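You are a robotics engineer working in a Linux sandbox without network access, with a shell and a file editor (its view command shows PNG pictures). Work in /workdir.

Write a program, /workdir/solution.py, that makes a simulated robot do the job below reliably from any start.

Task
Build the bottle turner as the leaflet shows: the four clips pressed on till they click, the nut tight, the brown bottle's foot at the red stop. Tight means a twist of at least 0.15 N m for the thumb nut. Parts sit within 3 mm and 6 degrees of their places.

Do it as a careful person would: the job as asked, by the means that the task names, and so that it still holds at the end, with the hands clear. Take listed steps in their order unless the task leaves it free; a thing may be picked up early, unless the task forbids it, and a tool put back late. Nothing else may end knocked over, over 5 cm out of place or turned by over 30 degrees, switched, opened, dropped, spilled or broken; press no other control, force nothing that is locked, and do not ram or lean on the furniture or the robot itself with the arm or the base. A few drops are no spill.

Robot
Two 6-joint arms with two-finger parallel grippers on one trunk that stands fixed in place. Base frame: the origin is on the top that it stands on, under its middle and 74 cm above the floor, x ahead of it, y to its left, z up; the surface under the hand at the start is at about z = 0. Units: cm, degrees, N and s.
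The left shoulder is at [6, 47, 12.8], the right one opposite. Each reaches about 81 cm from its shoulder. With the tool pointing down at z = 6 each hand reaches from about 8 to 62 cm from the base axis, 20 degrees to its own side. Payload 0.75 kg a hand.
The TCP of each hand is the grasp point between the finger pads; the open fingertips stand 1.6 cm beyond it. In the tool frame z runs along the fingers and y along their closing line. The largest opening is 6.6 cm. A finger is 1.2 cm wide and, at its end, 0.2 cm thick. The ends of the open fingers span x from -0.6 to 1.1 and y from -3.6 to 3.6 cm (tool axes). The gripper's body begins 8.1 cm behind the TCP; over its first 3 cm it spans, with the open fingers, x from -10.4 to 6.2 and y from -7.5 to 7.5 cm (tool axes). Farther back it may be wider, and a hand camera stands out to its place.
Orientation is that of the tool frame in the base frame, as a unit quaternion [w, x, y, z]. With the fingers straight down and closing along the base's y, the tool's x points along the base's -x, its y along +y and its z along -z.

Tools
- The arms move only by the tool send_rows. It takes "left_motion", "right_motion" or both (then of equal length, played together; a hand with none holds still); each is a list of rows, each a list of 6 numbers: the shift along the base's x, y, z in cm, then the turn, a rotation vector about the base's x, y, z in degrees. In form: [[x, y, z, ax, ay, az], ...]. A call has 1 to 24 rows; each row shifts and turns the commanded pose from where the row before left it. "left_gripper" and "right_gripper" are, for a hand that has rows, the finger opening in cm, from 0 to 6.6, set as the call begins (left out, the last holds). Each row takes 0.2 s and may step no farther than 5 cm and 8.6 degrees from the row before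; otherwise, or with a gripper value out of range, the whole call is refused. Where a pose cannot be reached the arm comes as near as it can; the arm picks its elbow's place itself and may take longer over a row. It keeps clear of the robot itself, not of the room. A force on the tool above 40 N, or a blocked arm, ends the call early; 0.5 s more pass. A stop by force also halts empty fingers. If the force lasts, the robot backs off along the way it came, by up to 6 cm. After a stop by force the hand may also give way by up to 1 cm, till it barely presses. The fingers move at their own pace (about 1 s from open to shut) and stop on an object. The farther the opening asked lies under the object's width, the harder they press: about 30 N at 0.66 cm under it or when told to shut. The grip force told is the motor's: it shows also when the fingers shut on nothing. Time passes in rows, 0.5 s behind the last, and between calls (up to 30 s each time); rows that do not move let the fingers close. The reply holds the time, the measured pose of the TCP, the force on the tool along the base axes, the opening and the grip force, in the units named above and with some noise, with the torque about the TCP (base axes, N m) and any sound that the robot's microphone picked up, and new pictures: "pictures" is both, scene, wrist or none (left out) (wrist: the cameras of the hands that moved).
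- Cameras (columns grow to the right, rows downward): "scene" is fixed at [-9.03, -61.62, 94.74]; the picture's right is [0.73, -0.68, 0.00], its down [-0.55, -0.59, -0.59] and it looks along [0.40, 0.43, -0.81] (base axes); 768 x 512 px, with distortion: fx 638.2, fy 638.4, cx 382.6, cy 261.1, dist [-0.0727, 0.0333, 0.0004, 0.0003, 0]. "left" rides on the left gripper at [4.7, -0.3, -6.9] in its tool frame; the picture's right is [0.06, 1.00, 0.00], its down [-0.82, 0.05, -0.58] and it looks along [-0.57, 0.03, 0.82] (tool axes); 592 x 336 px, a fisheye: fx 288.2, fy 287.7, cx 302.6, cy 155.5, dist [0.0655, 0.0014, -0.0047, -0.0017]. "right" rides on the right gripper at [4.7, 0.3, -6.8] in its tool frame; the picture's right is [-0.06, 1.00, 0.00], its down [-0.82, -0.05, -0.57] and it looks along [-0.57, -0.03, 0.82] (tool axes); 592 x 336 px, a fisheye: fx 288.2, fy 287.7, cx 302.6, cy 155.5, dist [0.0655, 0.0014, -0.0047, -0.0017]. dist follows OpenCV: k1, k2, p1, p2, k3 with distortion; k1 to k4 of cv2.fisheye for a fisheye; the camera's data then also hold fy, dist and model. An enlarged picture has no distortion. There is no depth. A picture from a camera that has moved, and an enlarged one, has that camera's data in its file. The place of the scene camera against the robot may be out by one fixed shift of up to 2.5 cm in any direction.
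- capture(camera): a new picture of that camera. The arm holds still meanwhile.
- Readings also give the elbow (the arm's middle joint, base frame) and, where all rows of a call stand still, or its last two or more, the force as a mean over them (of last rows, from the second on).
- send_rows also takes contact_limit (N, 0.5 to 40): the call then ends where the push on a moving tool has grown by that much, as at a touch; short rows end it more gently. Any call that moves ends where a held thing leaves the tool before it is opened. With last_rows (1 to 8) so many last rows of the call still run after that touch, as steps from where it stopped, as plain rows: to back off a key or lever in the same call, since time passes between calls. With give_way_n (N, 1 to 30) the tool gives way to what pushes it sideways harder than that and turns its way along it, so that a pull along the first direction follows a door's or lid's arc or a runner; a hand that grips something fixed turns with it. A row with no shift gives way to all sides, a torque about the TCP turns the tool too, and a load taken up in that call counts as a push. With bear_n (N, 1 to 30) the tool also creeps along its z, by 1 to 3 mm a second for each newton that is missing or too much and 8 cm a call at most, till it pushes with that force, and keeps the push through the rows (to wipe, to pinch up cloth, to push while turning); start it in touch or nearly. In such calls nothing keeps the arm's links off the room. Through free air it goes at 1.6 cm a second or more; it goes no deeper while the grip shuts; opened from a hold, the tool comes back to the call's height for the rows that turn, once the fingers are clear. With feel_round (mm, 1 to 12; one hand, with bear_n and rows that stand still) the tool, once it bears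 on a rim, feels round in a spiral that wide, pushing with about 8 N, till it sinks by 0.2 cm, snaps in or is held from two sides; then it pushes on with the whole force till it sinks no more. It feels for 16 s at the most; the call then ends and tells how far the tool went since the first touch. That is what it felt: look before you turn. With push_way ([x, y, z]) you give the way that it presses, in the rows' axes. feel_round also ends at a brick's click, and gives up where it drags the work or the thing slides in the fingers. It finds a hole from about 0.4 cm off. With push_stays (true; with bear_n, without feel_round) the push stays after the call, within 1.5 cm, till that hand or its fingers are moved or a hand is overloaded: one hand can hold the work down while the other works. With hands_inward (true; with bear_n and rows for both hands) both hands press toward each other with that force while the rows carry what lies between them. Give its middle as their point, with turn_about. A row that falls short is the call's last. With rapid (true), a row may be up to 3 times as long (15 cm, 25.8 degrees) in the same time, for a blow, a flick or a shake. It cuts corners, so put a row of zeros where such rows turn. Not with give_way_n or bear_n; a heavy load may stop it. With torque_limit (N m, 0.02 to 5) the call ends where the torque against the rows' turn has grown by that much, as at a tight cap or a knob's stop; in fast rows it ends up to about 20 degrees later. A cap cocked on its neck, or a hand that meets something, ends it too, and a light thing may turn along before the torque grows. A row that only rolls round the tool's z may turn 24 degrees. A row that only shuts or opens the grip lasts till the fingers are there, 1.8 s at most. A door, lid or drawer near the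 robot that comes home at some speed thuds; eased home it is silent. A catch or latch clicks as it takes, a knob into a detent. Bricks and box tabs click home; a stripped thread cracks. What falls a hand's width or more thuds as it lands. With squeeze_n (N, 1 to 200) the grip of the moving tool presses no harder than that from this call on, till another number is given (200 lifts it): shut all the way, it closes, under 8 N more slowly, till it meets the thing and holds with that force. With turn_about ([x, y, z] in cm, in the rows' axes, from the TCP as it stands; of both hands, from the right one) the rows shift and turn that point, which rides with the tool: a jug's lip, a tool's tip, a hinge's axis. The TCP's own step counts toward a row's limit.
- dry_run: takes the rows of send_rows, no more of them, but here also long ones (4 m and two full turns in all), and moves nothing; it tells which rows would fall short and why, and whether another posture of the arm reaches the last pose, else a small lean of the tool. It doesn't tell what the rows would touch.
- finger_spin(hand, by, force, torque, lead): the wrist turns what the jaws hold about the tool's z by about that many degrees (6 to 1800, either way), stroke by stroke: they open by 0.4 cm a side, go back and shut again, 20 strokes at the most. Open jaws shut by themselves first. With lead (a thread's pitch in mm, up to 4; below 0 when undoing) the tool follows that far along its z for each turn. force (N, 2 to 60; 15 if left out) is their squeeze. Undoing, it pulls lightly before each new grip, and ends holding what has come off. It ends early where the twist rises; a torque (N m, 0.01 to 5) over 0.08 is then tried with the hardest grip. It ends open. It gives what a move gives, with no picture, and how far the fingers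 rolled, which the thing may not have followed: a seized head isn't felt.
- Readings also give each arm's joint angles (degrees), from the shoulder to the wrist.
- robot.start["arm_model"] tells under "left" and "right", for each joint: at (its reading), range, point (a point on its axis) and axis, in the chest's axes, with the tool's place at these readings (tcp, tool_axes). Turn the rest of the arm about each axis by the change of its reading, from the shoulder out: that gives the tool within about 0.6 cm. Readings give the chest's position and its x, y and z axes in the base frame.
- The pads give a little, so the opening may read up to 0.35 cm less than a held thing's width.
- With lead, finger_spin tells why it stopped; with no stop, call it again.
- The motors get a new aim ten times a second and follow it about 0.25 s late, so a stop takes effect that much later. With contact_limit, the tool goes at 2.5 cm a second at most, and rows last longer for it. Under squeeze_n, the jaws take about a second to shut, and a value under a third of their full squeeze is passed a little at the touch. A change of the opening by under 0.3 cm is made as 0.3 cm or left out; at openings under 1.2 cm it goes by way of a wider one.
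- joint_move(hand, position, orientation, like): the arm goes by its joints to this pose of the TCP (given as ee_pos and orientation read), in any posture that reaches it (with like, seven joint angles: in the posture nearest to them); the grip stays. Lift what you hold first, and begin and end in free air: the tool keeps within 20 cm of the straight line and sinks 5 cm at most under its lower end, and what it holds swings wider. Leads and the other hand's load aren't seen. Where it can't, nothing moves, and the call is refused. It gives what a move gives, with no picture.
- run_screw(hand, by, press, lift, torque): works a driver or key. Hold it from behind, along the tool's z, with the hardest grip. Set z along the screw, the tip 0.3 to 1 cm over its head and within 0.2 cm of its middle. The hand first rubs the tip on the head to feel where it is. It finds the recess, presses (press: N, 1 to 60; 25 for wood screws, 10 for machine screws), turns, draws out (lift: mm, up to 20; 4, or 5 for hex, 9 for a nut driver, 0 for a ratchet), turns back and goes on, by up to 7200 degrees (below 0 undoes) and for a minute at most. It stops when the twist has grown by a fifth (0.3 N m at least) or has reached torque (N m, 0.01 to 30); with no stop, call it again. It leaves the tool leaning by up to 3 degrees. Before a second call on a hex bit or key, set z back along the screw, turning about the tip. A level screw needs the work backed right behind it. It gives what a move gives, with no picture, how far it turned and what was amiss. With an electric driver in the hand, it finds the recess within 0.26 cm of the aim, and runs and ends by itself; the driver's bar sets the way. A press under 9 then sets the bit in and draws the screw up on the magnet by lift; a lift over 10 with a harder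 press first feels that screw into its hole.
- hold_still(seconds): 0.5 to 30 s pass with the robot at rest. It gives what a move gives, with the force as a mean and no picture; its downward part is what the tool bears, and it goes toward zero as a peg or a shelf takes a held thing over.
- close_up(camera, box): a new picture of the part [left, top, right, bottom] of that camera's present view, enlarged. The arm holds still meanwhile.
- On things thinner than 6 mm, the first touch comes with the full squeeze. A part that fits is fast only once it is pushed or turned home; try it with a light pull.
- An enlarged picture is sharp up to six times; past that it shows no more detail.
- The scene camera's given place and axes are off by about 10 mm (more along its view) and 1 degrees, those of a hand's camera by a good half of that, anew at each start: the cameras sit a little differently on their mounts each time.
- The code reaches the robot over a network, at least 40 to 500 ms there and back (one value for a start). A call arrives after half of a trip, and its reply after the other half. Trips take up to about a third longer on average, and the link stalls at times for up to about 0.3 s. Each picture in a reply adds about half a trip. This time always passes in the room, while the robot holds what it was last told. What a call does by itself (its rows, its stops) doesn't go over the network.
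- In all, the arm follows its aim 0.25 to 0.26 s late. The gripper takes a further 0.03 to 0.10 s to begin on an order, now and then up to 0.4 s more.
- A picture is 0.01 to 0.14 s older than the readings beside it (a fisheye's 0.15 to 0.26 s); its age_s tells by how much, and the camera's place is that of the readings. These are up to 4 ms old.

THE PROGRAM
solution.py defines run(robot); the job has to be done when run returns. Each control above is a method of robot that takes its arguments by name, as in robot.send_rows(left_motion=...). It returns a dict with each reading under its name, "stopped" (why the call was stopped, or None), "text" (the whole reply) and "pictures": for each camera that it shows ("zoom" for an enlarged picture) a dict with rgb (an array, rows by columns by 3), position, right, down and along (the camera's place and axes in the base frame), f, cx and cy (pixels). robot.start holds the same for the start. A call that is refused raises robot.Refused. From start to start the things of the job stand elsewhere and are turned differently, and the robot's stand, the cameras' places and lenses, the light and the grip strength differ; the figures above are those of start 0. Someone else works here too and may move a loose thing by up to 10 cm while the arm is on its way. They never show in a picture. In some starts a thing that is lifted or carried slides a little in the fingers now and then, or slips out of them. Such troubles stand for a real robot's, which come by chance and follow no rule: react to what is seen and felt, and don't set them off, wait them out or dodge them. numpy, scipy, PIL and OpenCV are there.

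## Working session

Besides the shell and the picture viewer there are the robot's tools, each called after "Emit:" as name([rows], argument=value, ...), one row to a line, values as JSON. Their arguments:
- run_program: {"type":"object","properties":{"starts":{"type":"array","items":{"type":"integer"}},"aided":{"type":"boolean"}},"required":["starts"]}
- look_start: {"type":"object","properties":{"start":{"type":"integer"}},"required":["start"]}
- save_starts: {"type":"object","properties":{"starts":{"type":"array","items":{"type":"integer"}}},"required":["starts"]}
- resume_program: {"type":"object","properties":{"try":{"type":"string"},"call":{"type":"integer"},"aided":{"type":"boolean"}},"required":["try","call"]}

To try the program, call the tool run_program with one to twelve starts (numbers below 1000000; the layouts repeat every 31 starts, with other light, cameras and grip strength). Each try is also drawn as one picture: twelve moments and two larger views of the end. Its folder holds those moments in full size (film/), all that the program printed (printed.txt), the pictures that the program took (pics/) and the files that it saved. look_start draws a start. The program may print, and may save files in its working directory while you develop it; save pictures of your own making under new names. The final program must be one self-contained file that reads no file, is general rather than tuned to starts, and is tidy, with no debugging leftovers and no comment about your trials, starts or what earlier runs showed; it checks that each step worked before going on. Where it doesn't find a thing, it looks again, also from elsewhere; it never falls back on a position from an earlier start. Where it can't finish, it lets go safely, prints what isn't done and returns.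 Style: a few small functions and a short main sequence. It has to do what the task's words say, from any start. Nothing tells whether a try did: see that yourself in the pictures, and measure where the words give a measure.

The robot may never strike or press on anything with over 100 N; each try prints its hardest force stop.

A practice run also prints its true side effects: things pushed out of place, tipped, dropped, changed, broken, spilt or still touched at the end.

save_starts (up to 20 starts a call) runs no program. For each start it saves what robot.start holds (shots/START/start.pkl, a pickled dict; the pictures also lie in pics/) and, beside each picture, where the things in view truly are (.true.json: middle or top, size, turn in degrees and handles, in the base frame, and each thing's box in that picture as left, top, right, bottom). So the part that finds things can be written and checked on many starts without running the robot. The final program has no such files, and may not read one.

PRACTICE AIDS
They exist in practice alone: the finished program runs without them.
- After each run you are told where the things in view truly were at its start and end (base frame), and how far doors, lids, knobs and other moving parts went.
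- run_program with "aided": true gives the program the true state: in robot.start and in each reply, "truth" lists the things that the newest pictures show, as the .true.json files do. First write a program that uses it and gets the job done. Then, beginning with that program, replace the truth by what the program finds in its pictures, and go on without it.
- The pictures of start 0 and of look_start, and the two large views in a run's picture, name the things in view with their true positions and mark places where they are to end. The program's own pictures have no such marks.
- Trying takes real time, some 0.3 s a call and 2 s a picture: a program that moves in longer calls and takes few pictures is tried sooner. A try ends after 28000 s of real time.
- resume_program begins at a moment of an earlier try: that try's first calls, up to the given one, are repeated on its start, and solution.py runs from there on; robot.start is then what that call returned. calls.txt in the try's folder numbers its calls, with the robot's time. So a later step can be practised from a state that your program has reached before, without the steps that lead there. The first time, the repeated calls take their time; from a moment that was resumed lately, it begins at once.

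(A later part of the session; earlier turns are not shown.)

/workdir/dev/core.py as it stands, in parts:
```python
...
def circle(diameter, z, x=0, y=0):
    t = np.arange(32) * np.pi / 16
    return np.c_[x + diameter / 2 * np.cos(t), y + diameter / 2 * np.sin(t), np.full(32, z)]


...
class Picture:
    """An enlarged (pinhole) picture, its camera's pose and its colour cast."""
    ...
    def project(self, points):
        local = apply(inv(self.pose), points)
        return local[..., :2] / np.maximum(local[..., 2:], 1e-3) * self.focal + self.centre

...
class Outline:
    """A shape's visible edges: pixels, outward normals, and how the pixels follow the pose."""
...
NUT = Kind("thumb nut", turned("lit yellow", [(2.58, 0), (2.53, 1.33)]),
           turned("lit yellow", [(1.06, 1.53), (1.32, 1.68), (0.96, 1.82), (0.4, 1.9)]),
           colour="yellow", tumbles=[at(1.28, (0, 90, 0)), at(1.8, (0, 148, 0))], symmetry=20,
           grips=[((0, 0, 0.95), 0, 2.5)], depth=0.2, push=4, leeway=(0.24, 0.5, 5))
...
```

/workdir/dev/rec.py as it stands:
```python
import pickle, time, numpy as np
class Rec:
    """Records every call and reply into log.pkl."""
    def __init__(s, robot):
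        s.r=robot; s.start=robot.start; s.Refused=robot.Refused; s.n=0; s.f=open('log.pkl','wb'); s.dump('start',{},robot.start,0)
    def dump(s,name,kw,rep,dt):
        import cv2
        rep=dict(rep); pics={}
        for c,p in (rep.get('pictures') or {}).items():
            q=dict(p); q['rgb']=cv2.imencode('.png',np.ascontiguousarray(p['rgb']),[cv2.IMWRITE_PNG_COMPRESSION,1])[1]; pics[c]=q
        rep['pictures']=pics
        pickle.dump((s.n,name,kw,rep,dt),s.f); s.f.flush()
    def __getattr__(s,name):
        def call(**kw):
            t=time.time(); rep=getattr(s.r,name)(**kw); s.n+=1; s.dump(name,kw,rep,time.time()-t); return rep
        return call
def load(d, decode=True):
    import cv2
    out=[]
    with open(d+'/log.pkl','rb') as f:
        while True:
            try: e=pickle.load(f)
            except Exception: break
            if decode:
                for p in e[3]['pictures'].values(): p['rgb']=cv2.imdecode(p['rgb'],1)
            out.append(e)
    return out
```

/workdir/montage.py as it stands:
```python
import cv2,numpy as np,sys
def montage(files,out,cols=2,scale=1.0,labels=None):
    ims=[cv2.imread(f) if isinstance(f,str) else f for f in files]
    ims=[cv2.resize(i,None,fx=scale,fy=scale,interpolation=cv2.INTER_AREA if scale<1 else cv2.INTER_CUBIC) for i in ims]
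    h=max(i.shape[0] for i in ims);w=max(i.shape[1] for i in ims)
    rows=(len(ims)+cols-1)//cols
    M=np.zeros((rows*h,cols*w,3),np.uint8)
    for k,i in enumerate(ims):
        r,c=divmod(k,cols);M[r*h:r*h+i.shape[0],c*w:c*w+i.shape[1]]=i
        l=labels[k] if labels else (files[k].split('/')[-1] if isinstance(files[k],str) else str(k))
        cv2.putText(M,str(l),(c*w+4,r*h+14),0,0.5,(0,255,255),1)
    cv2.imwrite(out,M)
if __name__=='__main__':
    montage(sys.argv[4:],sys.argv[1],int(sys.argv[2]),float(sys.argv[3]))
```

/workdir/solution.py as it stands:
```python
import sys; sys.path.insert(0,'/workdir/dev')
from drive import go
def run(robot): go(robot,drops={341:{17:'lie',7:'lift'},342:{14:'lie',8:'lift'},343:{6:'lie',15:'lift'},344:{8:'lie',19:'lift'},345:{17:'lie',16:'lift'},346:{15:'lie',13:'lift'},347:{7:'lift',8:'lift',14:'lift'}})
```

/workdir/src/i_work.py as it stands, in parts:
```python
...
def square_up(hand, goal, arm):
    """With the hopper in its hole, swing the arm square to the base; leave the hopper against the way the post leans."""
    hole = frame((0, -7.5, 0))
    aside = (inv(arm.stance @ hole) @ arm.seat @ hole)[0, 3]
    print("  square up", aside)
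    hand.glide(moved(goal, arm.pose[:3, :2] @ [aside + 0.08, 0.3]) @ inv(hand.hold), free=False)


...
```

```bash
cd /workdir && ls runs | tail -15 && ls runs/070_start345 | head -50 && cat dev/drive.py && cat final.py
```

```text
069_start407
069_start408
069_start409
069_start410
069_start411
070_start341
070_start342
070_start343
070_start344
070_start345
070_start346
070_start347
070_start348
070_start349
070_start411
calls.txt
film
film.png
fits.pkl
log.pkl
out.txt
pics
printed.txt
solution.py
state_0.pkl
state_113.pkl
state_143.pkl
state_173.pkl
state_205.pkl
state_243.pkl
state_276.pkl
state_30.pkl
state_319.pkl
state_359.pkl
state_403.pkl
state_45.pkl
state_471.pkl
state_507.pkl
state_541.pkl
state_591.pkl
state_667.pkl
state_81.pkl
state_916.pkl
state_918.pkl
from aid import *
import traceback,time
NOM={'stop peg':[(-11,-2,5.4)],'bearing block':[(x,y,3.7) for x,y in BLOCK_HOLES],'roller':[(-5,.6,5.4),(-5,-4.6,5.4)],'bearing clip':[(x,y,6.05) for x,y in BLOCK_HOLES],
 'hopper post':[(7.8,5.5,7.9)],'catch pan':[(10,-2,2.7)],'small brown bottle':[(-.05,-2,8.65)],'hopper arm':[(7.8,1.65,13.4)],'sand hopper':[(7.8,-2,14.6)]}
def judge(T):
    b=[t for t in T if t['name']=='turner base'][0]; B=frame([*b['centre'][:2],0],[0,0,b['yaw']]); out=[]
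    for t in T:
        if t['name'] in NOM:
            c=apply(inv(B),t['centre']); d=min((c-n for n in NOM[t['name']]),key=np.linalg.norm); yaw=(t['yaw']-b['yaw']+45)%90-45
            out.append('%s %s%s t%s%s'%(t['name'].split()[-1][:4],','.join('%.0f'%(x*10) for x in d),'' if t['name'] in('stop peg','sand hopper') else ' y%.0f'%yaw,t.get('tilt'),' !!' if np.linalg.norm(d)>.3 else ''))
    print('JUDGE(mm)',len(out),'; '.join(out))
def drop(robot,bench,plan,mode,rng):
    h=plan.hand; th=h.load
    if mode=='lie':
        spots=sorted(bench.free_spots(th,at(th.kind.rests[0][2,3])),key=lambda s:30*(s[0,3]<20)+np.linalg.norm(s[:2,3]-th.pose[:2,3])+rng.uniform(0,12))
        for k in range(400):
            a=rng.uniform(0,2*np.pi); s=spots[min(k//12,len(spots)-1)]
            P=moved(frame(s[:3,3])@about_z(rng.uniform(-180,180))@at(0),(0,0,0),rng.uniform(35,60)*np.array([np.cos(a),np.sin(a),0])*(.3 if th.kind in(PAN,ARM,BOTTLE,ROLLER) else 1))
            P[2,3]+=2.5-apply(P,th.kind.shape.points)[:,2].min()
            if bench.effort(h,P@inv(h.hold),6.6,1,th)<2.5: break
        bench.swing(h,moved(P,(0,0,3))@inv(h.hold)); h.glide(P@inv(h.hold))
    print('== DROP',mode,th.kind.name,tw(h.pose@h.hold),robot.n)
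    robot.send_rows(**{h.side+'_motion':[[0]*6]*3,h.side+'_gripper':6.6}); robot.send_rows(**{h.side+'_motion':[[0,0,2,0,0,0]]*5}); h.command=moved(h.command,(0,0,10))
    T=robot.capture(camera='scene').get('truth') or []; p=(h.pose@h.hold)[:2,3]
    for t in sorted([t for t in T if KINDS.get(t['name']) is th.kind],key=lambda t:np.linalg.norm(t['centre'][:2]-p))[:1]: print('== FELL',t['name'],t['centre'],t['yaw'],t['tilt'])
    h.grip(0)
def go(robot,state=None,stop=99,drops={},off=0,watch=0,clipoff={}):
    start=int(os.getcwd().split('start')[-1]); todo=dict(drops.get(start,{})); take0=core.take; rng=np.random.default_rng(start)
    if isinstance(state,dict): state=state[start]
    def peek(hand):
        T={t['name']:t for t in hand.robot.capture(camera=hand.side)['truth']+hand.robot.capture(camera='scene')['truth']}
        if all(k in T for k in('turner base','hopper arm','hopper post')):
            b,a,p=(T[k] for k in('turner base','hopper arm','hopper post')); B=frame([*b['centre'][:2],0],[0,0,b['yaw']])
            return 'arm %+d post %+d t%d'%((a['yaw']-b['yaw']+45)%90-45,(p['yaw']-b['yaw']+45)%90-45,a['tilt'])
    stroke0=core.stroke; nst=[0]
    def stroke(hand,axis,hold,end,**o):
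        nst[0]+=1
        if watch and nst[0]>watch:
            out=[peek(hand)]; h0=heading_of(inv(axis)@hand.pose@hold)
            for e in np.linspace(h0,end,5)[1:]:
                stroke0(hand,axis,hold,e,**o); tips=apply(inv(axis)@hand.pose,finger_shape(round(hand.width,1)).points)
                out.append('%s z%.2f'%(peek(hand),tips[:,2].min()))
                if hand.reply['stopped']: break
            print('## to',end,' | '.join(map(str,out)))
        else: stroke0(hand,axis,hold,end,**o)
    core.stroke=stroke
    line0=core.line_up; offs=[off]
    def line_up(hand,goal,base): line0(hand,goal@frame((offs.pop() if offs else 0,0,0)),base)
    core.line_up=line_up
    def take(bench,plan,*a):
        take0(bench,plan,*a)
        if count[0]-1 in todo: drop(robot,bench,plan,todo.pop(count[0]-1),rng)
    core.take=take
    low0=core.lower; seat0=core.seated; coff=list(clipoff.get(start,[])); blind=[0]
    def lower(bench,hand,host,seat,goal,shift):
        if hand.load.kind is CLIP and coff:
            x,blind[0]=coff.pop(0); print('== DROP shift',x,blind); shift=shift+goal[:3,0]*x
        else: x=0
        sink0=core.sink; core.sink=lambda h,g,*a: sink0(h,moved(goal,shift) if x else g,*a)
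        try: return low0(bench,hand,host,seat,goal,shift)
        finally: core.sink=sink0
    def seated(*a):
        if blind[0]: blind[0]-=1; return True
        return seat0(*a)
    core.lower=lower; core.seated=seated
    robot=setup(robot); done=[]; count=[0]; orig=core.persist; t0=time.time()
    if state:
        bench,done=restore(robot,'/workdir/runs/'+state); robot.n=int(state.split('_')[-1][:-4])
        for h in bench.hands: h.note(robot.start if 'right_ee_pos' in robot.start else robot.hold_still(seconds=.5))
        core.Bench=lambda robot: bench
    def persist(bench,step,*args):
        k=count[0]; count[0]+=1
        if k<len(done): return None if done[k] is None else bench.things[done[k]]
        if k>=stop: raise core.GiveUp('dev stop')
        save(bench,robot,'%d %s'%(k,step.__name__),list(done))
        r=orig(bench,step,*args); done.append(bench.things.index(r) if isinstance(r,Thing) else None); return r
    core.persist=persist; fits=open('fits.pkl','wb'); fit0=core.fit; names={id(k.shape):n for n,k in ALL.items()}
    def fit(picture,shape,*a):
        r=fit0(picture,shape,*a)
        if id(shape) in names: pickle.dump((robot.n,names[id(shape)],picture.pose,r.pose,r.score,picture.cast),fits); fits.flush()
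        return r
    core.fit=fit
    try: core.run(robot)
    except Exception: traceback.print_exc(file=sys.stdout)
    T=robot.capture(camera='scene').get('truth')
    if T: judge(T)
    print('real %.0f s'%(time.time()-t0))
"""src -> solution.py without the debug prints"""
import glob,re
src=''.join(open(f).read() for f in sorted(glob.glob('/workdir/src/[a-z]_*.py')))
src=re.sub(r'^ *print\("(?!Not done).*\n','',src,flags=re.M)
src=src.replace('self.maps, self.data, self.cast = {}, data, cast','self.maps = {}')
open('/workdir/solution.py','w').write(src)
compile(src,'solution.py','exec')
```

```bash
cd /workdir && cat src/h_survey.py src/g_bench.py
```

```text
# ---------------------------------------------------------------- the survey


FAINT, CLEAR = 0.42, 0.58  # scores of a fit that may be, and of one that surely is, the thing looked for
# x, y, z, heading and lean of the left hand where it looks for things; the right hand's are their mirror image
OUTLOOKS = [(24, 28, 28, -20, -20), (37, 33, 26, 0, 15), (28, 22, 26, 25, -15), (30, 44, 26, -50, -10), (24, 10, 26, -30, -15),
            (40, 20, 24, 10, 10), (38, 50, 24, 0, 10)]
BASE_OUTLOOKS = [(26, 8, 26, -10, 5), (22, 2, 22, 20, 20), (33, 14, 22, -65, 15), (24, 0, 30, 0, 0), (28, -8, 28, -20, 15),
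                 (26, 18, 30, -40, 0)]


def levelled(pose, kind):
    """The pose that a thing of this kind has when it rests there."""
    def upright(rest):
        link = pose @ inv(rest)
        return frame((*link[:2, 3], 0), (0, 0, heading_of(link))) @ rest
    return min(map(upright, kind.rests), key=lambda each: np.linalg.norm(gap(each, pose) * [1, 1, 1, 0.05, 0.05, 0.05]))


def sight(picture, thing, covers, shift, turn, blur=0.4):
    """Fit a thing near where it is thought to be; blur is the doubt in the camera's pose."""
    cov = (spread(thing.pose, frame(thing.pose[:3, 3]), (shift, shift, 0.05), (0.2, 0.2, turn))
           + spread(thing.pose, picture.pose, 0.4 * blur, blur))
    return fit(picture, thing.kind.shape, thing.pose, cov, covers)


def sight_closely(picture, thing, covers, doubt):
    """Fit a thing from close by, a long one also further along its axis."""
    fits = [sight(picture, Thing(thing.kind, thing.pose @ frame((slide, 0, 0))), covers, doubt, 15 * doubt)
            for slide in thing.kind.slides]
    return max(fits, key=lambda found: found.score + 0.03 * (found is fits[0]))


def outlook(hand, x, y, z, heading, lean):
    return pointing((x, hand.sign * y, z), hand.sign * heading, lean)


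def calibrate(bench, views):
    """Fit the offsets of all joints, and the base's place, to views of the base."""
    def misses(x):
        base, found = frame((x[0], x[1], 0), (0, 0, x[2])), [x[3:] / np.tile([1, 0.6, 0.5, 2.5, 1, 1.7], 2)]
        for hand, joints, tool in views:
            offsets = x[3:9] if hand.sign > 0 else x[9:]
            found.append(gap(hand.forward(joints + offsets)[2], base @ tool) / np.repeat([0.12, 0.25], 3))
        return np.concatenate(found)

    start = np.r_[gap(np.eye(4), bench.base.pose)[[0, 1, 5]], np.zeros(12)]
    x = least_squares(misses, start, loss="soft_l1", f_scale=2).x
    print("calib", x.round(2), np.abs(misses(x)[12:]).reshape(-1, 6).max(1).round(1))
    bench.base.pose = frame((x[0], x[1], 0), (0, 0, x[2]))
    bench.hands[0].offsets, bench.hands[1].offsets = x[3:9], x[9:]


def park(bench, hand):
    bench.swing(hand, outlook(hand, 32, 39, 25, -15, 0))


def make_way(bench, hand):
    """Park the other hand, unless it already stands high on its own side."""
    for other in bench.hands:
        if other is not hand and (other.sign * other.pose[1, 3] < 27 or other.pose[2, 3] < 22):
            park(bench, other)


def base_sightings(bench, hand, blur):
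    """Look for the base from one outlook after another; gives each picture that shows it, and its pose there."""
    for view in BASE_OUTLOOKS:
        shift = (0, 0, 0) if bench.base.pose is None else bench.base.pose[:3, 3] - [33, 0, 0]
        bench.swing(hand, moved(outlook(hand, *view), shift))
        picture = hand.look()
        found = max(candidates(picture, BASE, picture.fingers, blur, 3, bench.fitted()),
                    key=lambda each: each.share * (each.seen > 300), default=None)
        print("base?", hand.side, found and (round(found.share, 2), round(found.seen), gap(np.eye(4), found.pose)))
        if found and found.share > 0.7 and found.seen > 300:
            yield picture, found.pose


def survey_base(bench):
    """Find the base and the leaflet behind it, and calibrate both arms on the base."""
    views, leaflets = [], []
    for hand in bench.hands:
        bench.swing(hand, outlook(hand, *OUTLOOKS[0]))
    for hand in bench.hands:
        hand.look()
        for picture, base in islice(base_sightings(bench, hand, 2.5), 3):
            views.append((hand, hand.joints, inv(base) @ hand.pose))
            guess = frame((51.5, base[1, 3], 0))
            leaflet = fit(picture, LEAFLET.shape, guess, spread(guess, guess, (2.5, 4, 0.5), (1, 2, 5)), picture.fingers)
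            leaflets.append((leaflet.score * leaflet.whole, inv(base) @ leaflet.pose))
            if bench.base.pose is None:
                bench.base.pose, bench.easel.pose = levelled(base, BASE), guess
        park(bench, hand)
    if len({view[0] for view in views}) < 2:
        raise Setback("the base isn't found")
    calibrate(bench, views)
    bench.easel.pose = levelled(bench.base.pose @ max(leaflets, key=lambda each: each[0])[1], EASEL)
    print("leaflet", [round(each[0], 2) for each in leaflets], gap(np.eye(4), bench.easel.pose))


def scan(bench, picture, kind):
    """Enter the loose things of this kind that the picture shows; only one that fell may lie another way up."""
    things = bench.loose(kind)
    covers = picture.fingers + [each for each in bench.shapes(*things) if not kind.support or each[0] is not kind.support.shape]
    for found in candidates(picture, kind, covers, 0.5, len(things) + 2, fallen=any(thing.fallen for thing in things)):
        seen, points = Thing(kind, levelled(found.pose, kind)), apply(found.pose, kind.shape.points[::7])
        distance = np.linalg.norm(gap(picture.pose, found.pose)[:3])
        score = found.score * min(1, 0.35 + found.whole, 50 / distance) - 0.03 * (not is_upright(found.pose))
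        score -= 0.12 * any(np.linalg.norm(seen.pose[:3, 3] - blank) < 2.5 for blank in bench.blanks)
        twins = [thing for thing in things
                 if thing.pose is not None and kind.shape.distance(apply(inv(thing.pose), points)).min() < 0]
        thing = min((thing for thing in twins or things if thing.fallen or is_ready(seen)),
                    key=lambda each: each.score, default=None)
        if thing and score > max(thing.score, FAINT):
            thing.pose, thing.score = seen.pose, score
    for thing in things:
        if kind.support and thing.pose is not None and is_ready(thing):
            thing.home = thing.pose


def table_edge(picture, start):
    """How far to the left of this y the picture shows the grey table top, and so no wall."""
    for y in np.arange(start, 80, 0.5):
        line = np.linspace([20, y, 0], [60, y, 0], 40)
        line = line[picture.shows(line, picture.fingers)]
        if len(line) < 6 or np.median(sample(picture.likeness("grey"), picture.project(line))) < 0.5:
            return y
    return 80


def overlook(hand, point, distance):
    """A tool pose from which the hand's camera sees the table round this point."""
    heading = np.degrees(np.arctan2(*(point - hand.shoulder)[1::-1]))
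    poses = {lean: pointing((*point[:2], 0), heading, lean) @ at(-distance) for lean in range(-20, 61, 10)}
    return poses[min(poses, key=lambda lean: hand.strain(hand.solve(poses[lean])) + ((lean + 10) / 40) ** 2)]


def search(bench, kinds):
    """Look where lost things last were, then from one outlook after another, till all are clearly seen."""
    views = []
    for thing in bench.loose(*kinds):
        if thing.pose is None and thing.last_place is not None:
            hand = min(bench.hands, key=lambda each: np.linalg.norm(each.shoulder - thing.last_place))
            views += [(hand, overlook(hand, thing.last_place, distance)) for distance in (20, 28)]
    views += [(hand, outlook(hand, *view)) for view in OUTLOOKS for hand in bench.hands]
    for hand, pose in views:
        if bench.risk(hand, hand.solve(pose)) >= 20:
            continue
        make_way(bench, hand)
        bench.swing(hand, pose, width=OPEN)
        picture = hand.look()
        if hand.side == "left":
            bench.left_wall = max(bench.left_wall, table_edge(picture, bench.left_wall - 2) - 1.5)
        for kind in kinds:
            if any(thing.score < 0.75 for thing in bench.loose(kind)):
                scan(bench, picture, kind)
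        print("scan", hand.side, bench.left_wall, [round(thing.score * 100) for thing in bench.loose(*kinds)])
        if all(thing.score > CLEAR for thing in bench.loose(*kinds)):
            return


def find_base(bench):
    """Look for the base anew, with a hand that is free, and note if it has moved."""
    hand = min(bench.hands, key=lambda each: 100 * bool(each.load) + abs(each.pose[1, 3]))
    make_way(bench, hand)
    for _, base in islice(base_sightings(bench, hand, 0.5), 1):
        if np.linalg.norm(gap(bench.base.pose, base) * [1, 1, 0, 0, 0, 0.25]) > 0.6:
            bench.shift_base(levelled(base, BASE))
    park(bench, hand)


# ---------------------------------------------------------------- the bench: what is where, and ways round it


BACK_WALL = 68
BACK = 6  # how far behind a grip the hand pauses to look
LEANS = sorted(range(-54, 61, 6), key=abs)
PLAYS = (1.6, 0), (0.7, 10)  # how much wider than a thing the fingers open for it, and the cost of that
STROKE = 60  # the hand turns the nut from this many degrees before its goal to as many after it
DETOURS = [np.array([0, -rise, rise * pull, 0, 0, 0]) for rise in (0, 5, 10, 16, 24, 34) for pull in (0, 0.8)[:1 + (rise > 0)]]
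STOCK = {BOTTLE: 1, HOPPER: 1, PEG: 1, POST: 1, ARM: 1, NUT: 1, PAN: 1, ROLLER: 2, BLOCK: 4, CLIP: 4}


class Thing:
    """pose is None while it isn't found; home is where its support stands.

    Once it is fitted, seat is its place on the base, and stance is how it was last seen to stand there.
    """

    def __init__(self, kind, pose=None):
        self.kind, self.pose, self.home, self.seat, self.score = kind, pose, None, None, 0
        self.stance, self.play, self.last_place, self.failed_grasps = np.eye(4), kind.play, None, []
        self.handled = self.fallen = self.snapped = False

    def lose(self):
        """Forget where it is; if it was in the hand, or went missing before, it may also have fallen over."""
        self.fallen = self.handled or self.last_place is not None
        self.last_place, self.pose, self.seat, self.score = self.pose[:3, 3], None, None, 0
        self.failed_grasps = []


# One way to take a thing: the hand, how the thing is turned for it, the tool's pose on the thing so turned,
# and the width between the fingers once they grip and before.
Plan = namedtuple("Plan", "cost hand thing turn grasp width opening", defaults=[None] * 6)


def is_ready(thing):
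    """Whether the thing lies as it was laid out, and not as after a fall."""
    return np.allclose(thing.pose[2], thing.kind.rests[0][2], atol=0.3)


def opening(width, play):
    return min(width + play, OPEN)


class Bench:
    def __init__(self, robot):
        self.robot, self.hands = robot, [Hand(robot, side) for side in ("left", "right")]
        self.things = [Thing(PEDESTAL, frame(hand.shoulder * [1, 1, 0])) for hand in self.hands] + [Thing(POLE, frame())]
        self.base, self.easel = Thing(BASE), Thing(EASEL)
        self.left_wall = self.hands[0].shoulder[1] + 9  # taken to be close by till the table is seen to go farther
        self.blanks = []  # places where a close look showed nothing
        self.things += [self.base, self.easel] + [Thing(kind) for kind in STOCK for _ in range(STOCK[kind])]

    def loose(self, *kinds):
        return [thing for thing in self.things if thing.kind in kinds and thing.seat is None]

    def one(self, kind):
        return next(thing for thing in self.things if thing.kind is kind)

    def fitted(self):
        return [thing for thing in self.things if thing.seat is not None]

    def shapes(self, *skip):
        return ([(thing.kind.shape, thing.pose) for thing in self.things if thing.pose is not None and thing not in skip]
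                + [(thing.kind.support.shape, thing.home) for thing in self.things if thing.home is not None])

    def shift_base(self, pose):
        self.base.pose = pose
        for thing in self.fitted():
            thing.pose = pose @ thing.seat

    def covers(self, picture, *skip):
        return picture.fingers + self.shapes(*skip)

    def clearances(self, points, skip):
        """How near the points come to the table, the walls and each thing."""
        gaps = [points[:, 2].min(), BACK_WALL - points[:, 0].max(), self.left_wall - points[:, 1].max()]
        for shape, pose in self.shapes(skip):
            local = apply(inv(pose), points)
            near = local[((local > shape.low - 4) & (local < shape.high + 4)).all(1)]
            if len(near):
                gaps.append(shape.distance(near).min())
        return np.array(gaps)

    def effort(self, hand, pose, width, rise, skip):
        """The cost of working at a tool pose: the arm's strain and the hand's nearness to things."""
        if pose[2, 2] > -0.3:
            return np.inf
        postures = [hand.solve(each) for each in (pose, pose @ at(-BACK), moved(pose, (0, 0, rise)))]
        cost = sum(hand.strain(joints) for joints in postures)
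        for joints in postures:
            if cost < np.inf:
                gaps = self.clearances(hand.points(joints, width), skip)
                cost += np.sum(np.clip(1 - gaps / 1.2, 0, 1) ** 2) if gaps.min() > 0.05 else np.inf
        return cost

    def put_efforts(self, hand, thing, goal, grasp, width):
        """The effort at the goal for each turn that leaves the thing as it is; for the nut on its stud, that of a stroke."""
        kind = thing.kind
        efforts = [self.effort(hand, goal @ turn @ grasp, opening(width, 0.8), kind.depth + 2, thing) for turn in kind.turns]
        steps = STROKE // kind.symmetry if kind is NUT and goal[2, 3] > 3 else 0
        return np.mean([np.roll(efforts, step) for step in range(-steps, steps + 1)], 0)

    def plan(self, thing, start, goal, grips, bound=np.inf):
        """The easiest way, if any costs less than the bound, to take the thing from the start to the goal."""
        kind, best = thing.kind, Plan(bound)
        pad, sides = PAD + [0, 0, 0 if is_upright(start) else 0.3], (0,) if is_upright(goal) else (90, -90)
        for (play, cost), lean, side, hand, (point, heading, width) in product(PLAYS, LEANS, sides, self.hands, grips):
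            skew = (heading + 45) % 90 - 45  # the pads square up a thing that they meet askew
            grasp, wide = pointing(point, heading - skew, lean + side) @ frame(-pad), opening(width, play + abs(skew) / 20)
            cost += ((lean - 3) / 30) ** 2 + max(abs(lean) - 36, 0) / 6 + (skew / 30) ** 2
            cost += sum(np.exp(-20 * abs(grasp - failed)[:3, :3].max() ** 2) for failed in thing.failed_grasps)
            if cost >= best.cost:
                continue
            turns = [turn @ frame(point) @ about_z(skew) @ inv(frame(point)) for turn in kind.turns]
            takes = [self.effort(hand, start @ turn @ grasp, wide, 1, thing) for turn in turns]
            cost += 0.7 * min(takes)
            if cost < best.cost:
                cost += min(self.put_efforts(hand, thing, goal, grasp, width))
            if cost < best.cost:
                best = Plan(cost, hand, thing, turns[np.argmin(takes)], grasp, width, wide)
        return best

    def free_spots(self, thing, rest):
        """Poses on the table, with room round them, in which the thing rests like that."""
        points = thing.kind.shape.points[::9]
        headings = range(0, thing.kind.symmetry if is_upright(rest) else 360, 90)
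        for x, y, heading in product((16, 24, 32, 40), range(-36, 37, 9), headings):
            pose = frame((x, y, 0), (0, 0, heading)) @ rest
            if self.clearances(apply(pose, points), thing)[1:].min() > 3.9:
                yield pose

    def risk(self, hand, joints):
        """A cost that is over 20 where the hand or its load would hit something, or the arm can't go."""
        points = hand.points(joints, hand.width)
        if hand.load:
            points = np.r_[points, apply(hand.forward(joints + hand.offsets)[2] @ hand.hold, hand.load.kind.shape.points[::9])]
        gaps = self.clearances(points, hand.load)
        return np.sum(np.clip(1 - gaps / 4, 0, 2) ** 2 + 20 * (gaps < 0.3)) + min(hand.strain(joints) / 4, 20)

    def swing(self, hand, pose, **options):
        """Go to a pose by the joints, in an arch that clears what is known."""
        hand.pin_command()
        start, end = hand.joints, hand.solve(pose)

        def path(detour, count):
            phase = np.linspace(0, np.pi, count + 1)[1:, None]
            return start + (1 - np.cos(phase)) / 2 * (end - start) + np.sin(phase) * detour

        def cost(detour):
            return 0.01 * abs(detour).sum() + sum(self.risk(hand, joints) for joints in path(detour, 16)[:-1])

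        detour = min(DETOURS, key=cost)
        count = int(np.max((abs(end - start) / 2 + abs(detour)) * np.pi / [4, 4, 5, 7, 7, 7])) + 3
        hand.follow([*path(detour, count), end], **options)
        if hand.reply["stopped"]:
            raise Setback("the hand was held up on its way")
```

```bash
cd /workdir && grep -n "^#\|state\|== " runs/070_start345/out.txt | tail -40; cat dev/s.sh; cat dev/b.sh
```

```text
327:== press left cost 1.9 lean 18 346
336:== SAVED 359 11 fit_clip 577.9 364.4
337:== take clip left cost 1.0 lean 6 2.9 4.5 [24.64 37.94  0.  ] 577.9 359
344:== insert clip effort 0.6 368
370:== press right cost 1.0 lean 6 386
380:== SAVED 403 12 fit_clip 625.8 647.7
381:== take clip left cost 3.3 lean -24 1.4 3.9 [17.67 44.91  0.  ] 625.8 403
388:== set down clip [16. 27.  0.]
393:== take clip left cost 1.1 lean 6 2.9 4.5 [16. 27.  0.] 698.6 424
400:== insert clip effort 0.9 435
427:== press right cost 1.0 lean 6 454
436:== SAVED 471 13 mount 755.8 778.2
437:== take catch pan right cost 0.4 lean 0 5.6 6.6 [ 13.72 -15.03   0.  ] 778.2 471
444:== insert catch pan effort 0.3 480
472:== SAVED 507 14 mount 755.8 829.8
473:== take hopper post right cost 0.2 lean 12 2.2 3.8000000000000003 [ 34.69 -26.2    0.5 ] 829.8 507
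480:== insert hopper post effort 0.0 517
507:== SAVED 541 15 lay_bottle 755.8 881.5
508:== take bottle right cost 0.5 lean 12 5.8 6.6 [ 46.1  -37.24   3.7 ] 881.5 541
515:== insert bottle effort 0.2 553
545:== SAVED 591 16 mount 963.5 957.2
546:== take hopper arm right cost 1.7 lean -17 3 4.6 [ 12.8  -34.04   0.6 ] 957.2 591
553:== DROP lift hopper arm [ 12.9  -34.06   4.6    0.22  -0.68 175.92] 603
554:== FELL hopper arm [13.1, -30.4, 0.6] 176.0 0
558:== take hopper arm right cost 1.7 lean -17 3 4.6 [ 12.9  -34.34   0.6 ] 999.5 611
565:== insert hopper arm effort 0.7 621
624:== SAVED 667 17 tighten 970.6 1079.9
625:== take thumb nut right cost 1.4 lean 18 2.5 4.1 [ 22.75 -44.28   0.  ] 1079.9 667
632:== DROP lie thumb nut [ 23.9  -35.93   3.55  -8.38  49.8  -16.46] 683
639:== take thumb nut right cost 3.6 lean -35 2.5 4.1 [ 22.31 -39.46   1.28] 1149.9 700
654:== take thumb nut right cost 0.2 lean -84 2.5 4.1 [ 22.81 -39.54   1.28] 1274.2 748
657:== take thumb nut right cost 1.3 lean 18 2.5 4.1 [ 22.39 -40.07   0.  ] 1312.5 753
672:== take thumb nut right cost 0.2 lean -84 2.5 4.1 [ 22.83 -39.6    1.28] 1416.2 801
675:== take thumb nut right cost 1.4 lean 18 2.5 4.1 [ 22.41 -40.11   0.  ] 1449.0 806
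690:== take thumb nut right cost 0.2 lean -84 2.5 4.1 [ 22.85 -39.59   1.28] 1554.5 854
693:== take thumb nut right cost 1.3 lean 18 2.5 4.1 [ 22.38 -40.08   0.  ] 1590.7 859
708:== take thumb nut right cost 0.2 lean -84 2.5 4.1 [ 22.82 -39.6    1.28] 1695.5 907
711:== take thumb nut right cost 1.4 lean 18 2.5 4.1 [ 22.41 -40.12   0.  ] 1727.4 912
715:== SAVED 916 18 withdraw 1689.2 1737.6
716:== SAVED 918 19 withdraw 1741.6 1737.6
#!/bin/bash
# s.sh RUN [pattern] : short form of a run's log
grep -E "${2:-^==|^in |^final|Setback|LOST|JUDGE|Not done|Trace|Error|real}" /workdir/runs/$1/out.txt | grep -v SAVED | sed -E 's/ +/ /g; s/\[ /[/g; s/\b0\././g' | cut -c1-${3:-400}
#!/bin/bash
# b.sh NNN : summary of a batch
for d in /workdir/runs/$1_start*; do echo "--- ${d##*/} $(grep -c '^== take' $d/out.txt) takes, $(grep -h 'square up' $d/out.txt | cut -c12-18)"; /workdir/dev/s.sh ${d##*/} "^== (DROP|set)|Setback|LOST|JUDGE|Not done|Trace|Error" 600 | grep -v "slipped out" | sed -E 's/(bloc|roll|bott|peg|pan|post|clip) [-0-9][^;!]*(; |$)//g; s/stopped in row.*//'| uniq -c | sed -E 's/^ +1 //' | cut -c1-200; done
```

```bash
cd /workdir && sed -i 's/\[aside + 0.08, 0.3\]/[aside + 0.08, 0.25]/' src/i_work.py && ./devsol.sh "'070_start345/state_916.pkl'" && cat solution.py && sed -n '1,200p' dev/aid.py | grep -n "def restore" -A14
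```

```text
import sys; sys.path.insert(0,'/workdir/dev')
from drive import go
def run(robot): go(robot,'070_start345/state_916.pkl')
31:def restore(robot,path):
32-    H,T,b,extra=pickle.load(open(path,'rb')); bench=Bench.__new__(Bench); bench.robot=robot; bench.hands=[]; bench.things=[]
33-    for n,d in T:
34-        t=Thing(ALL[n],None); vars(t).update(d); bench.things.append(t)
35-        if "stance" not in d and t.seat is not None: t.stance=t.seat
36-    for d in H: h=Hand.__new__(Hand); vars(h).update(d); h.robot=robot; h.load=None if d['load'] is None else bench.things[d['load']]; h.reply={'clock':0,'stopped':None}; bench.hands.append(h)
37-    bench.blanks=[]; bench.base=bench.things[b]; bench.easel=bench.things[b+1]; bench.left_wall=H[0].get('wall',56.5 if 'start5/' in path else 66.5); return bench,extra
38-def truth_rel(h,name):
39-    T=h.robot.capture(camera='scene')['truth']; b=[t for t in T if t['name']=='turner base']
40-    for t in T:
41-        if t['name']==name and b:
42-            B=frame([*b[0]['centre'][:2],0],[0,0,b[0]['yaw']]); c=apply(inv(B),t['centre'])
43-            if abs(c[0])<17 and abs(c[1])<9: print('   TRUE',name,c,t['yaw']-b[0]['yaw'],t['tilt'],t['foot_top_z'])
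```

Emit:
resume_program(try="070_start345", call=916, aided=true)

```text
start 345: the program ran to its end; ended at 2165 s after 108 calls; force stops 0; side effects: none; picture: runs/071_start345/film.png
truly, at the start (base frame, cm): turner base middle [33.3, 2.6, 2.3], turned -80.0 degrees; bearing block middle [32.4, 47.1, 2.5], turned -61.0 degrees; bearing block middle [35.7, 29.1, 2.5], turned -111.0 degrees; bearing block middle [33.1, 38.2, 2.5], turned -70.0 degrees; bearing block middle [30.2, 30.9, 2.5], turned -106.0 degrees; roller middle [46.6, 36.4, 2.3], turned -64.0 degrees; roller middle [52.3, 39.2, 2.3], turned -64.0 degrees; small brown bottle middle [46.0, -37.2, 3.7], turned -82.0 degrees; stop peg middle [35.9, -19.5, 4.7], turned 79.0 degrees; hopper post middle [34.6, -26.1, 7.2], turned -101.0 degrees; hopper arm middle [13.0, -30.1, 0.6], turned 177.0 degrees; sand hopper middle [33.1, -33.7, 3.7], turned 79.0 degrees; catch pan middle [13.7, -14.9, 1.5], turned -119.0 degrees; bearing clip middle [17.8, 45.3, 0.7], turned -61.0 degrees; bearing clip middle [24.8, 38.3, 0.7], turned -77.0 degrees; bearing clip middle [11.2, 26.5, 0.7], turned -109.0 degrees
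truly, at the end (base frame, cm): turner base middle [33.3, 2.6, 2.3], turned -80.0 degrees; bearing block middle [29.3, -1.5, 3.7], turned -81.0 degrees; bearing block middle [31.7, 15.9, 3.7], turned -80.0 degrees; bearing block middle [34.6, -0.7, 3.7], turned -80.0 degrees; bearing block middle [26.5, 15.0, 3.7], turned -81.0 degrees; roller middle [33.2, 7.5, 5.4], turned -80.0 degrees; roller middle [27.8, 6.6, 5.4], turned -81.0 degrees; small brown bottle middle [31.4, 2.2, 8.6], turned -80.0 degrees; stop peg middle [29.5, 13.1, 5.4], turned 136.0 degrees; hopper post middle [40.0, -4.2, 7.9], turned -80.0 degrees; hopper arm middle [36.1, -4.8, 13.0], turned -80.0 degrees; sand hopper middle [33.1, -33.9, 3.7], turned 79.0 degrees; catch pan middle [33.1, -7.6, 2.7], turned -80.0 degrees; bearing clip middle [34.6, -0.6, 6.0], turned -80.0 degrees; bearing clip middle [29.2, -1.5, 6.0], turned -81.0 degrees; bearing clip middle [26.5, 15.0, 6.0], turned -81.0 degrees
```

```bash
cd /workdir && dev/s.sh 071_start345 "^==|^in |^final|Setback|LOST|JUDGE|Not done|Trace|Error|real|^see|^scan|^grip" 220 | head -80
```

```text
scan right 67.49000000000001 [65]
== take thumb nut right cost 10.3 lean 29 2.5 4.1 [22.74 -39.93 1.8 ] 1747.9 920
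see .74 .65 238 [-.18 -.22 -.57 .11 -.33 2.88]
see .86 .80 321 [.13 .14 .44 -.02 -.04 .64]
grip 2.32 [.13 .09 .16 -.49 .23 .04]
== set down thumb nut [24. -27. 1.28]
== take thumb nut right cost .1 lean 90 2.5 4.1 [24. -27. 1.28] 1814.5 944
see .91 .70 253 [-.82 -.17 -.05 -.06 .76 .06]
see .95 .80 305 [.04 -.01 .02 -.01 .48 .12]
grip 2.4 [.01 -.08 -. .17 .12 .18]
== set down thumb nut [16. -18. 1.28]
== take thumb nut right cost 2.6 lean -35 2.5 4.1 [16. -18. 1.28] 1857.6 962
see .93 .76 235 [-.3 .08 -.05 -.01 -.16 .66]
see .90 .75 294 [.05 -.03 .01 -.01 -.19 .06]
Setback: the thumb nut lies otherwise than it seemed.
== take thumb nut right cost 3.6 lean -35 2.5 4.1 [16.95 -17.93 1.28] 1879.8 970
see 1.00 .72 234 [.45 -.16 -.23 -.03 .36 -2.08]
Setback: the thumb nut lies otherwise than it seemed.
== take thumb nut right cost 4.6 lean -30 2.5 4.1 [16.14 -18.1 1.28] 1913.5 976
see .88 .71 229 [-.39 .19 -.02 .01 -.13 .58]
Setback: the thumb nut lies otherwise than it seemed.
== take thumb nut right cost 5.4 lean -35 2.5 4.1 [16.95 -17.88 1.28] 1945.5 982
see 1.00 .71 233 [.47 -.23 -.21 -.04 .34 -1.68]
Setback: the thumb nut lies otherwise than it seemed.
== take thumb nut right cost 6.4 lean -30 2.5 4.1 [16.16 -18.12 1.28] 1980.6 988
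see .91 .73 227 [-.41 .2 -.03 .01 -.16 .27]
Setback: the thumb nut lies otherwise than it seemed.
== take thumb nut right cost 6.6 lean 54 2.5 4.1 [16.93 -17.89 1.28] 2016.1 994
see .80 .63 238 [.25 -.21 -.19 -.08 .23 -.87]
Setback: the thumb nut lies otherwise than it seemed.
== take thumb nut right cost 7.3 lean -35 2.5 4.1 [15.82 -18.13 1.28] 2040.9 999
see .93 .75 233 [-.14 .24 -.06 .01 -.18 -.3 ]
Setback: the thumb nut lies otherwise than it seemed.
== take thumb nut right cost 7.6 lean 54 2.5 4.1 [16.94 -17.88 1.28] 2071.5 1004
see .79 .62 237 [.23 -.22 -.2 -.07 .2 .57]
Setback: the thumb nut lies otherwise than it seemed.
== take thumb nut right cost 8.2 lean -30 2.5 4.1 [15.81 -18.13 1.28] 2098.6 1009
see .87 .70 234 [-.08 .2 -.04 . -.17 .27]
Setback: the thumb nut lies otherwise than it seemed.
== take thumb nut right cost 8.6 lean 54 2.5 4.1 [16.92 -17.9 1.28] 2127.4 1014
see .80 .62 238 [.26 -.14 -.14 -.06 .18 -1.3 ]
Setback: the thumb nut lies otherwise than it seemed.
Not done: the thumb nut lies otherwise than it seemed. Still to fit: hopper, thumb nut
JUDGE(mm) 15 bloc -1,-1,0 y-1 t3; bloc 0,1,0 y0 t0; bloc 1,1,0 y0 t2; bloc 0,1,0 y-1 t0; roll 2,2,0 y0 t14; roll 1,-1,0 y-1 t8; bott 1,1,-1 y0 t4; peg -0,1,0 t0; post 1,-1,0 y0 t1; arm -0,-2,-4 y0 t7 !!; hopp 281,-45,-10
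real 345 s
```

View /workdir/runs/071_start345/film.png

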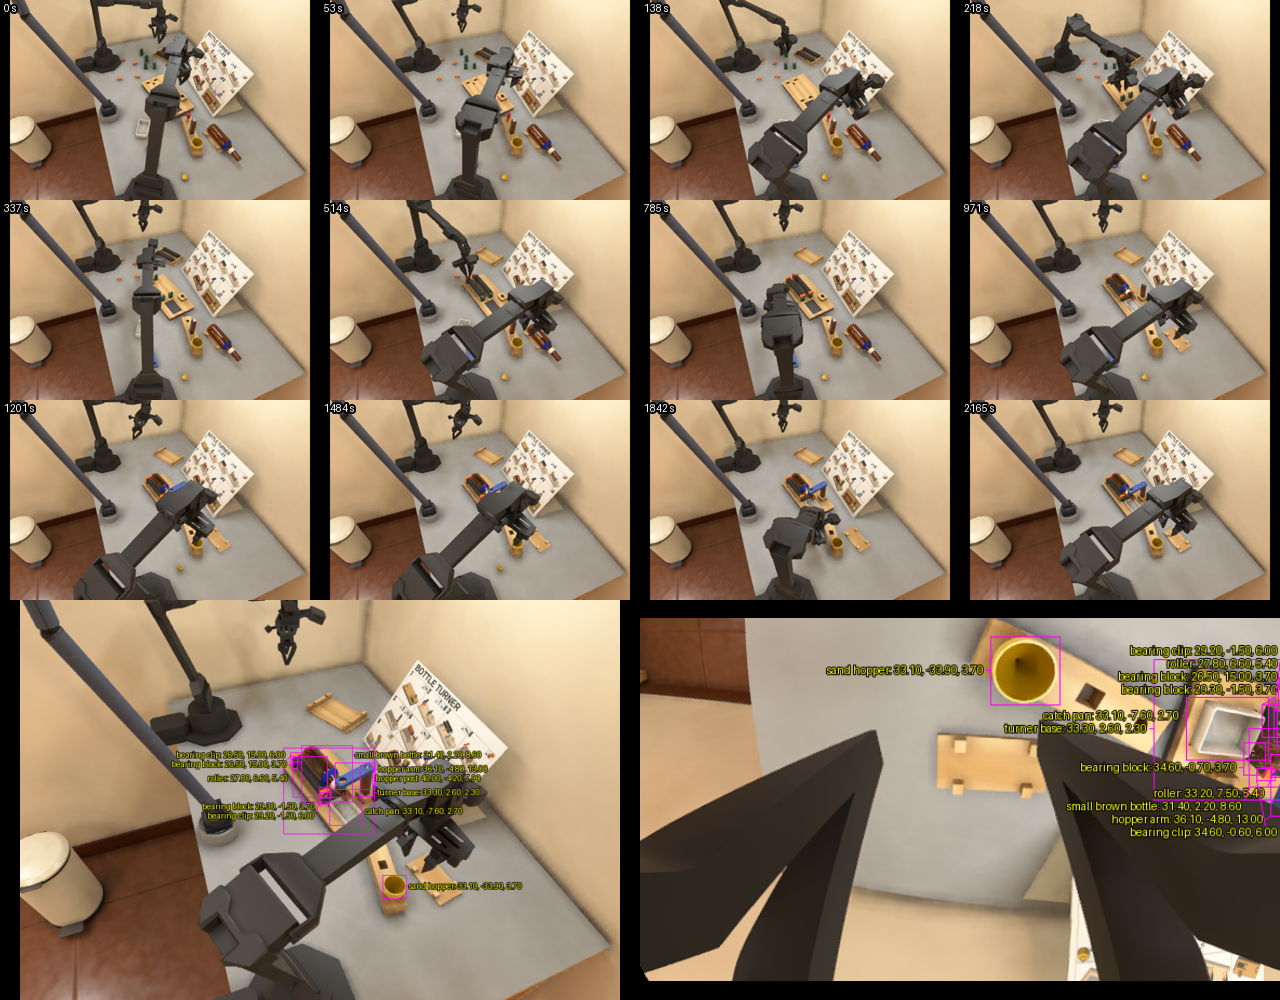

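```bash
cd /workdir && ls runs/071_start345/pics | tail -45 | tr '\n' ' '; cat dev/c29.py | head -40; cat dev/show.py | head -30
```

```text
1002_zoom.json 1002_zoom.png 1012_zoom.json 1012_zoom.png 1014_zoom.json 1014_zoom.png 1022_zoom.json 1022_zoom.png 1032_zoom.json 1032_zoom.png 1034_zoom.json 1034_zoom.png 1040_zoom.json 1040_zoom.png 1047_zoom.json 1047_zoom.png 1053_zoom.json 1053_zoom.png 1059_zoom.json 1059_zoom.png 1064_zoom.json 1064_zoom.png 1070_zoom.json 1070_zoom.png 1075_zoom.json 1075_zoom.png 1080_zoom.json 1080_zoom.png 1085_zoom.json 1085_zoom.png 1091_scene.json 1091_scene.png 979_zoom.json 979_zoom.png 984_zoom.json 984_zoom.png 988_zoom.json 988_zoom.png 990_zoom.json 990_zoom.png from aid import *
from rec import load
from montage import montage
run='../runs/070_start345'; log={e[0]:e for e in load(run)}
def fits():
    f=open(run+'/fits.pkl','rb')
    while True:
        try: yield pickle.load(f)
        except EOFError: return
F=[r for r in fits() if r[1]=='thumb nut' and r[0]>683]
ims=[]; lab=[]
for n in sorted({r[0] for r in F})[:40]:
    r=max([x for x in F if x[0]==n],key=lambda x:x[4])
    if np.linalg.norm(r[3][:2,3]-[22.6,-40])>3: continue
    data=log[n][3]['pictures']['zoom']; pic=Picture(data,r[2],r[5]); c=pic.project(np.array([22.5,-40,1.])); d=np.linalg.norm(r[2][:3,3]-[22.5,-40,1]); w=data['f']*3/d
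    M=np.array([[150/w,0,150-150/w*c[0]],[0,150/w,150-150/w*c[1]]]); im=cv2.warpAffine(data['rgb'][...,::-1],M,(300,300),flags=cv2.INTER_CUBIC)
    im2=im.copy()
    for p in Outline(pic,NUT.shape,r[3],[]).pixels: cv2.circle(im2,tuple(int(v) for v in M@[*p,1]),1,(0,0,255),-1)
    ims+=[im,im2]; lab+=['%d'%n,'%.2f'%r[4]]
montage(ims[:12],'/workdir/tmp/m.png',4,1,lab[:12])
"""show.py run first last : montage of the close-ups between two calls, and a list of the calls"""
from tools import *
log=load('../runs/'+sys.argv[1]); a,b=int(sys.argv[2]),int(sys.argv[3]); ims=[];lab=[]
for n,name,kw,rep,dt in log[a:b+1]:
    if name=='close_up': ims.append(np.ascontiguousarray(rep['pictures']['zoom']['rgb'][:,:,::-1])); lab.append(str(n))
    elif len(sys.argv)>4:
        side=sys.argv[4]; print(n,name,len(kw.get(side+'_motion',[])),{k:v for k,v in kw.items() if 'motion' not in k and k not in('position','orientation')},rep.get(side+'_ee_pos'),rep.get(side+'_ft_force'),rep.get(side+'_gripper_width'),rep.get('stopped') or '',[l for l in rep['text'].split('\n') if 'heard' in l or 'reach' in l or 'short' in l] or '')
if ims: montage(ims,'../tmp/m.png',min(len(ims),4),min(1,2.6/min(len(ims),4)),lab)
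```

```bash
cd /workdir/dev && cat > c31.py <<'E'
from aid import *
from rec import load
from montage import montage
run='../runs/071_start345'; log={e[0]:e for e in load(run)}
def fits():
    f=open(run+'/fits.pkl','rb')
    while True:
        try: yield pickle.load(f)
        except EOFError: return
F=[r for r in fits() if r[1]=='thumb nut' and r[0]>960]
ims=[]; lab=[]
print(sorted(log)[:5],sorted(log)[-5:])
for n in sorted({r[0] for r in F})[:5]:
    R=[x for x in F if x[0]==n]
    print(n,[('%.2f'%r[4],r[3][:3,2].round(1).tolist(),r[3][:3,3].round(1).tolist()) for r in R])
    key=[k for k in (n,n-916,n-917,n-1) if k in log and 'pictures' in log[k][3] and log[k][3]['pictures'] and 'zoom' in log[k][3]['pictures']][0]
    for r in [R[0],max(R[1:] or R,key=lambda x:x[4])]:
        data=log[key][3]['pictures']['zoom']; pic=Picture(data,r[2],r[5]); P=np.array([16.5,-18,1.]); c=pic.project(P); d=np.linalg.norm(r[2][:3,3]-P); w=data['f']*2.5/d
        M=np.array([[150/w,0,150-150/w*c[0]],[0,150/w,150-150/w*c[1]]]); im=cv2.warpAffine(data['rgb'][...,::-1],M,(300,300),flags=cv2.INTER_CUBIC)
        im2=im.copy()
        for p in Outline(pic,NUT.shape,r[3],[]).pixels: cv2.circle(im2,tuple(int(v) for v in M@[*p,1]),1,(0,0,255),-1)
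        if r is R[0]: ims+=[im]; lab+=['%d'%n]
        ims+=[im2]; lab+=['%.2f'%r[4]]
montage(ims[:15],'/workdir/tmp/m.png',3,1,lab[:15])
E
python3 c31.py
```

```text
[0, 917, 918, 919, 920] [1020, 1021, 1022, 1023, 1024]
967 [('0.76', [1.0, 0.0, 0.0], [15.7, -17.9, 1.2]), ('0.44', [0.0, -0.0, 1.0], [16.5, -17.9, 0.3]), ('0.42', [0.0, -0.0, 1.0], [16.4, -17.9, 0.3]), ('0.40', [0.0, -0.0, 1.0], [16.4, -17.9, 0.3]), ('0.41', [0.0, -0.0, 1.0], [16.4, -17.9, 0.3]), ('0.46', [-0.5, 0.8, -0.0], [17.3, -18.6, 1.4]), ('0.80', [-1.0, -0.0, 0.0], [17.0, -17.9, 1.2]), ('0.50', [0.5, -0.8, 0.0], [16.4, -17.4, 1.3]), ('0.45', [-0.1, 0.5, -0.8], [16.6, -18.2, 1.7]), ('0.53', [-0.5, 0.0, -0.8], [16.8, -17.9, 1.8]), ('0.41', [0.0, -0.5, -0.8], [16.9, -17.6, 1.9]), ('0.44', [0.5, 0.0, -0.8], [16.4, -17.9, 1.8])]
969 [('0.75', [1.0, 0.0, 0.0], [15.7, -18.0, 1.2]), ('0.39', [0.0, 0.0, 1.0], [16.7, -17.9, 0.4]), ('0.39', [0.0, 0.0, 1.0], [16.7, -17.9, 0.4]), ('0.38', [0.0, 0.0, 1.0], [16.7, -17.9, 0.4]), ('0.39', [0.0, 0.0, 1.0], [16.7, -17.9, 0.4]), ('0.41', [0.5, 0.9, -0.0], [16.6, -18.5, 1.3]), ('0.82', [-1.0, -0.0, 0.0], [17.0, -17.9, 1.2]), ('0.43', [0.6, -0.8, 0.0], [16.1, -17.5, 1.1]), ('0.40', [-0.1, 0.5, -0.8], [16.7, -18.2, 1.7]), ('0.46', [-0.5, -0.1, -0.9], [16.2, -17.9, 1.5]), ('0.36', [-0.1, -0.5, -0.8], [16.8, -17.6, 1.8]), ('0.41', [0.5, -0.0, -0.8], [16.4, -17.9, 1.8])]
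975 [('0.72', [-1.0, -0.0, 0.0], [17.4, -18.1, 1.0]), ('0.36', [-0.0, -0.0, 1.0], [16.7, -18.1, 0.2]), ('0.37', [-0.0, 0.0, 1.0], [16.5, -18.1, 0.3]), ('0.37', [-0.0, -0.0, 1.0], [16.6, -18.1, 0.2]), ('0.37', [-0.0, 0.0, 1.0], [16.5, -18.1, 0.3]), ('0.49', [0.6, -0.8, -0.0], [15.8, -17.5, 1.2]), ('0.87', [1.0, 0.0, -0.0], [16.1, -18.1, 1.1]), ('0.48', [-0.5, 0.9, 0.0], [16.5, -18.6, 1.2]), ('0.44', [0.1, -0.5, -0.8], [16.2, -17.8, 1.7]), ('0.52', [0.5, 0.0, -0.8], [16.5, -18.1, 1.6]), ('0.42', [0.1, 0.5, -0.8], [16.1, -18.4, 1.7]), ('0.37', [-0.5, 0.1, -0.8], [16.7, -18.1, 1.6])]
981 [('0.71', [1.0, 0.0, 0.0], [15.7, -17.9, 1.3]), ('0.41', [0.0, 0.0, 1.0], [16.7, -17.9, 0.4]), ('0.41', [0.0, 0.0, 1.0], [16.6, -17.9, 0.4]), ('0.40', [0.0, 0.0, 1.0], [16.6, -17.9, 0.4]), ('0.40', [0.0, 0.0, 1.0], [16.7, -17.9, 0.4]), ('0.43', [-0.4, 0.9, -0.0], [16.1, -18.3, 0.9]), ('0.81', [-1.0, -0.0, 0.0], [16.9, -17.9, 1.3]), ('0.48', [0.5, -0.8, 0.0], [16.2, -17.4, 1.2]), ('0.42', [-0.1, 0.5, -0.8], [16.6, -18.2, 1.7]), ('0.45', [-0.5, -0.0, -0.8], [16.2, -17.9, 1.6]), ('0.44', [-0.2, -0.5, -0.8], [16.9, -17.6, 1.8]), ('0.48', [0.5, -0.0, -0.8], [16.4, -17.9, 1.8])]
987 [('0.71', [-1.0, -0.0, 0.0], [17.4, -18.1, 1.1]), ('0.40', [-0.0, 0.0, 1.0], [16.5, -18.1, 0.6]), ('0.37', [-0.0, 0.0, 1.0], [16.6, -18.1, 0.2]), ('0.38', [-0.0, 0.0, 1.0], [16.6, -18.1, 0.3]), ('0.38', [-0.0, 0.0, 1.0], [16.5, -18.1, 0.3]), ('0.50', [0.6, -0.8, -0.0], [15.9, -17.5, 1.2]), ('0.88', [1.0, 0.0, -0.0], [16.2, -18.1, 1.1]), ('0.45', [-0.5, 0.9, 0.0], [16.6, -18.6, 1.2]), ('0.42', [0.1, -0.5, -0.8], [16.2, -17.8, 1.7]), ('0.52', [0.5, 0.0, -0.8], [16.5, -18.1, 1.6]), ('0.42', [0.1, 0.5, -0.8], [16.1, -18.4, 1.8]), ('0.38', [-0.5, 0.1, -0.8], [16.8, -18.2, 1.6])]
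```

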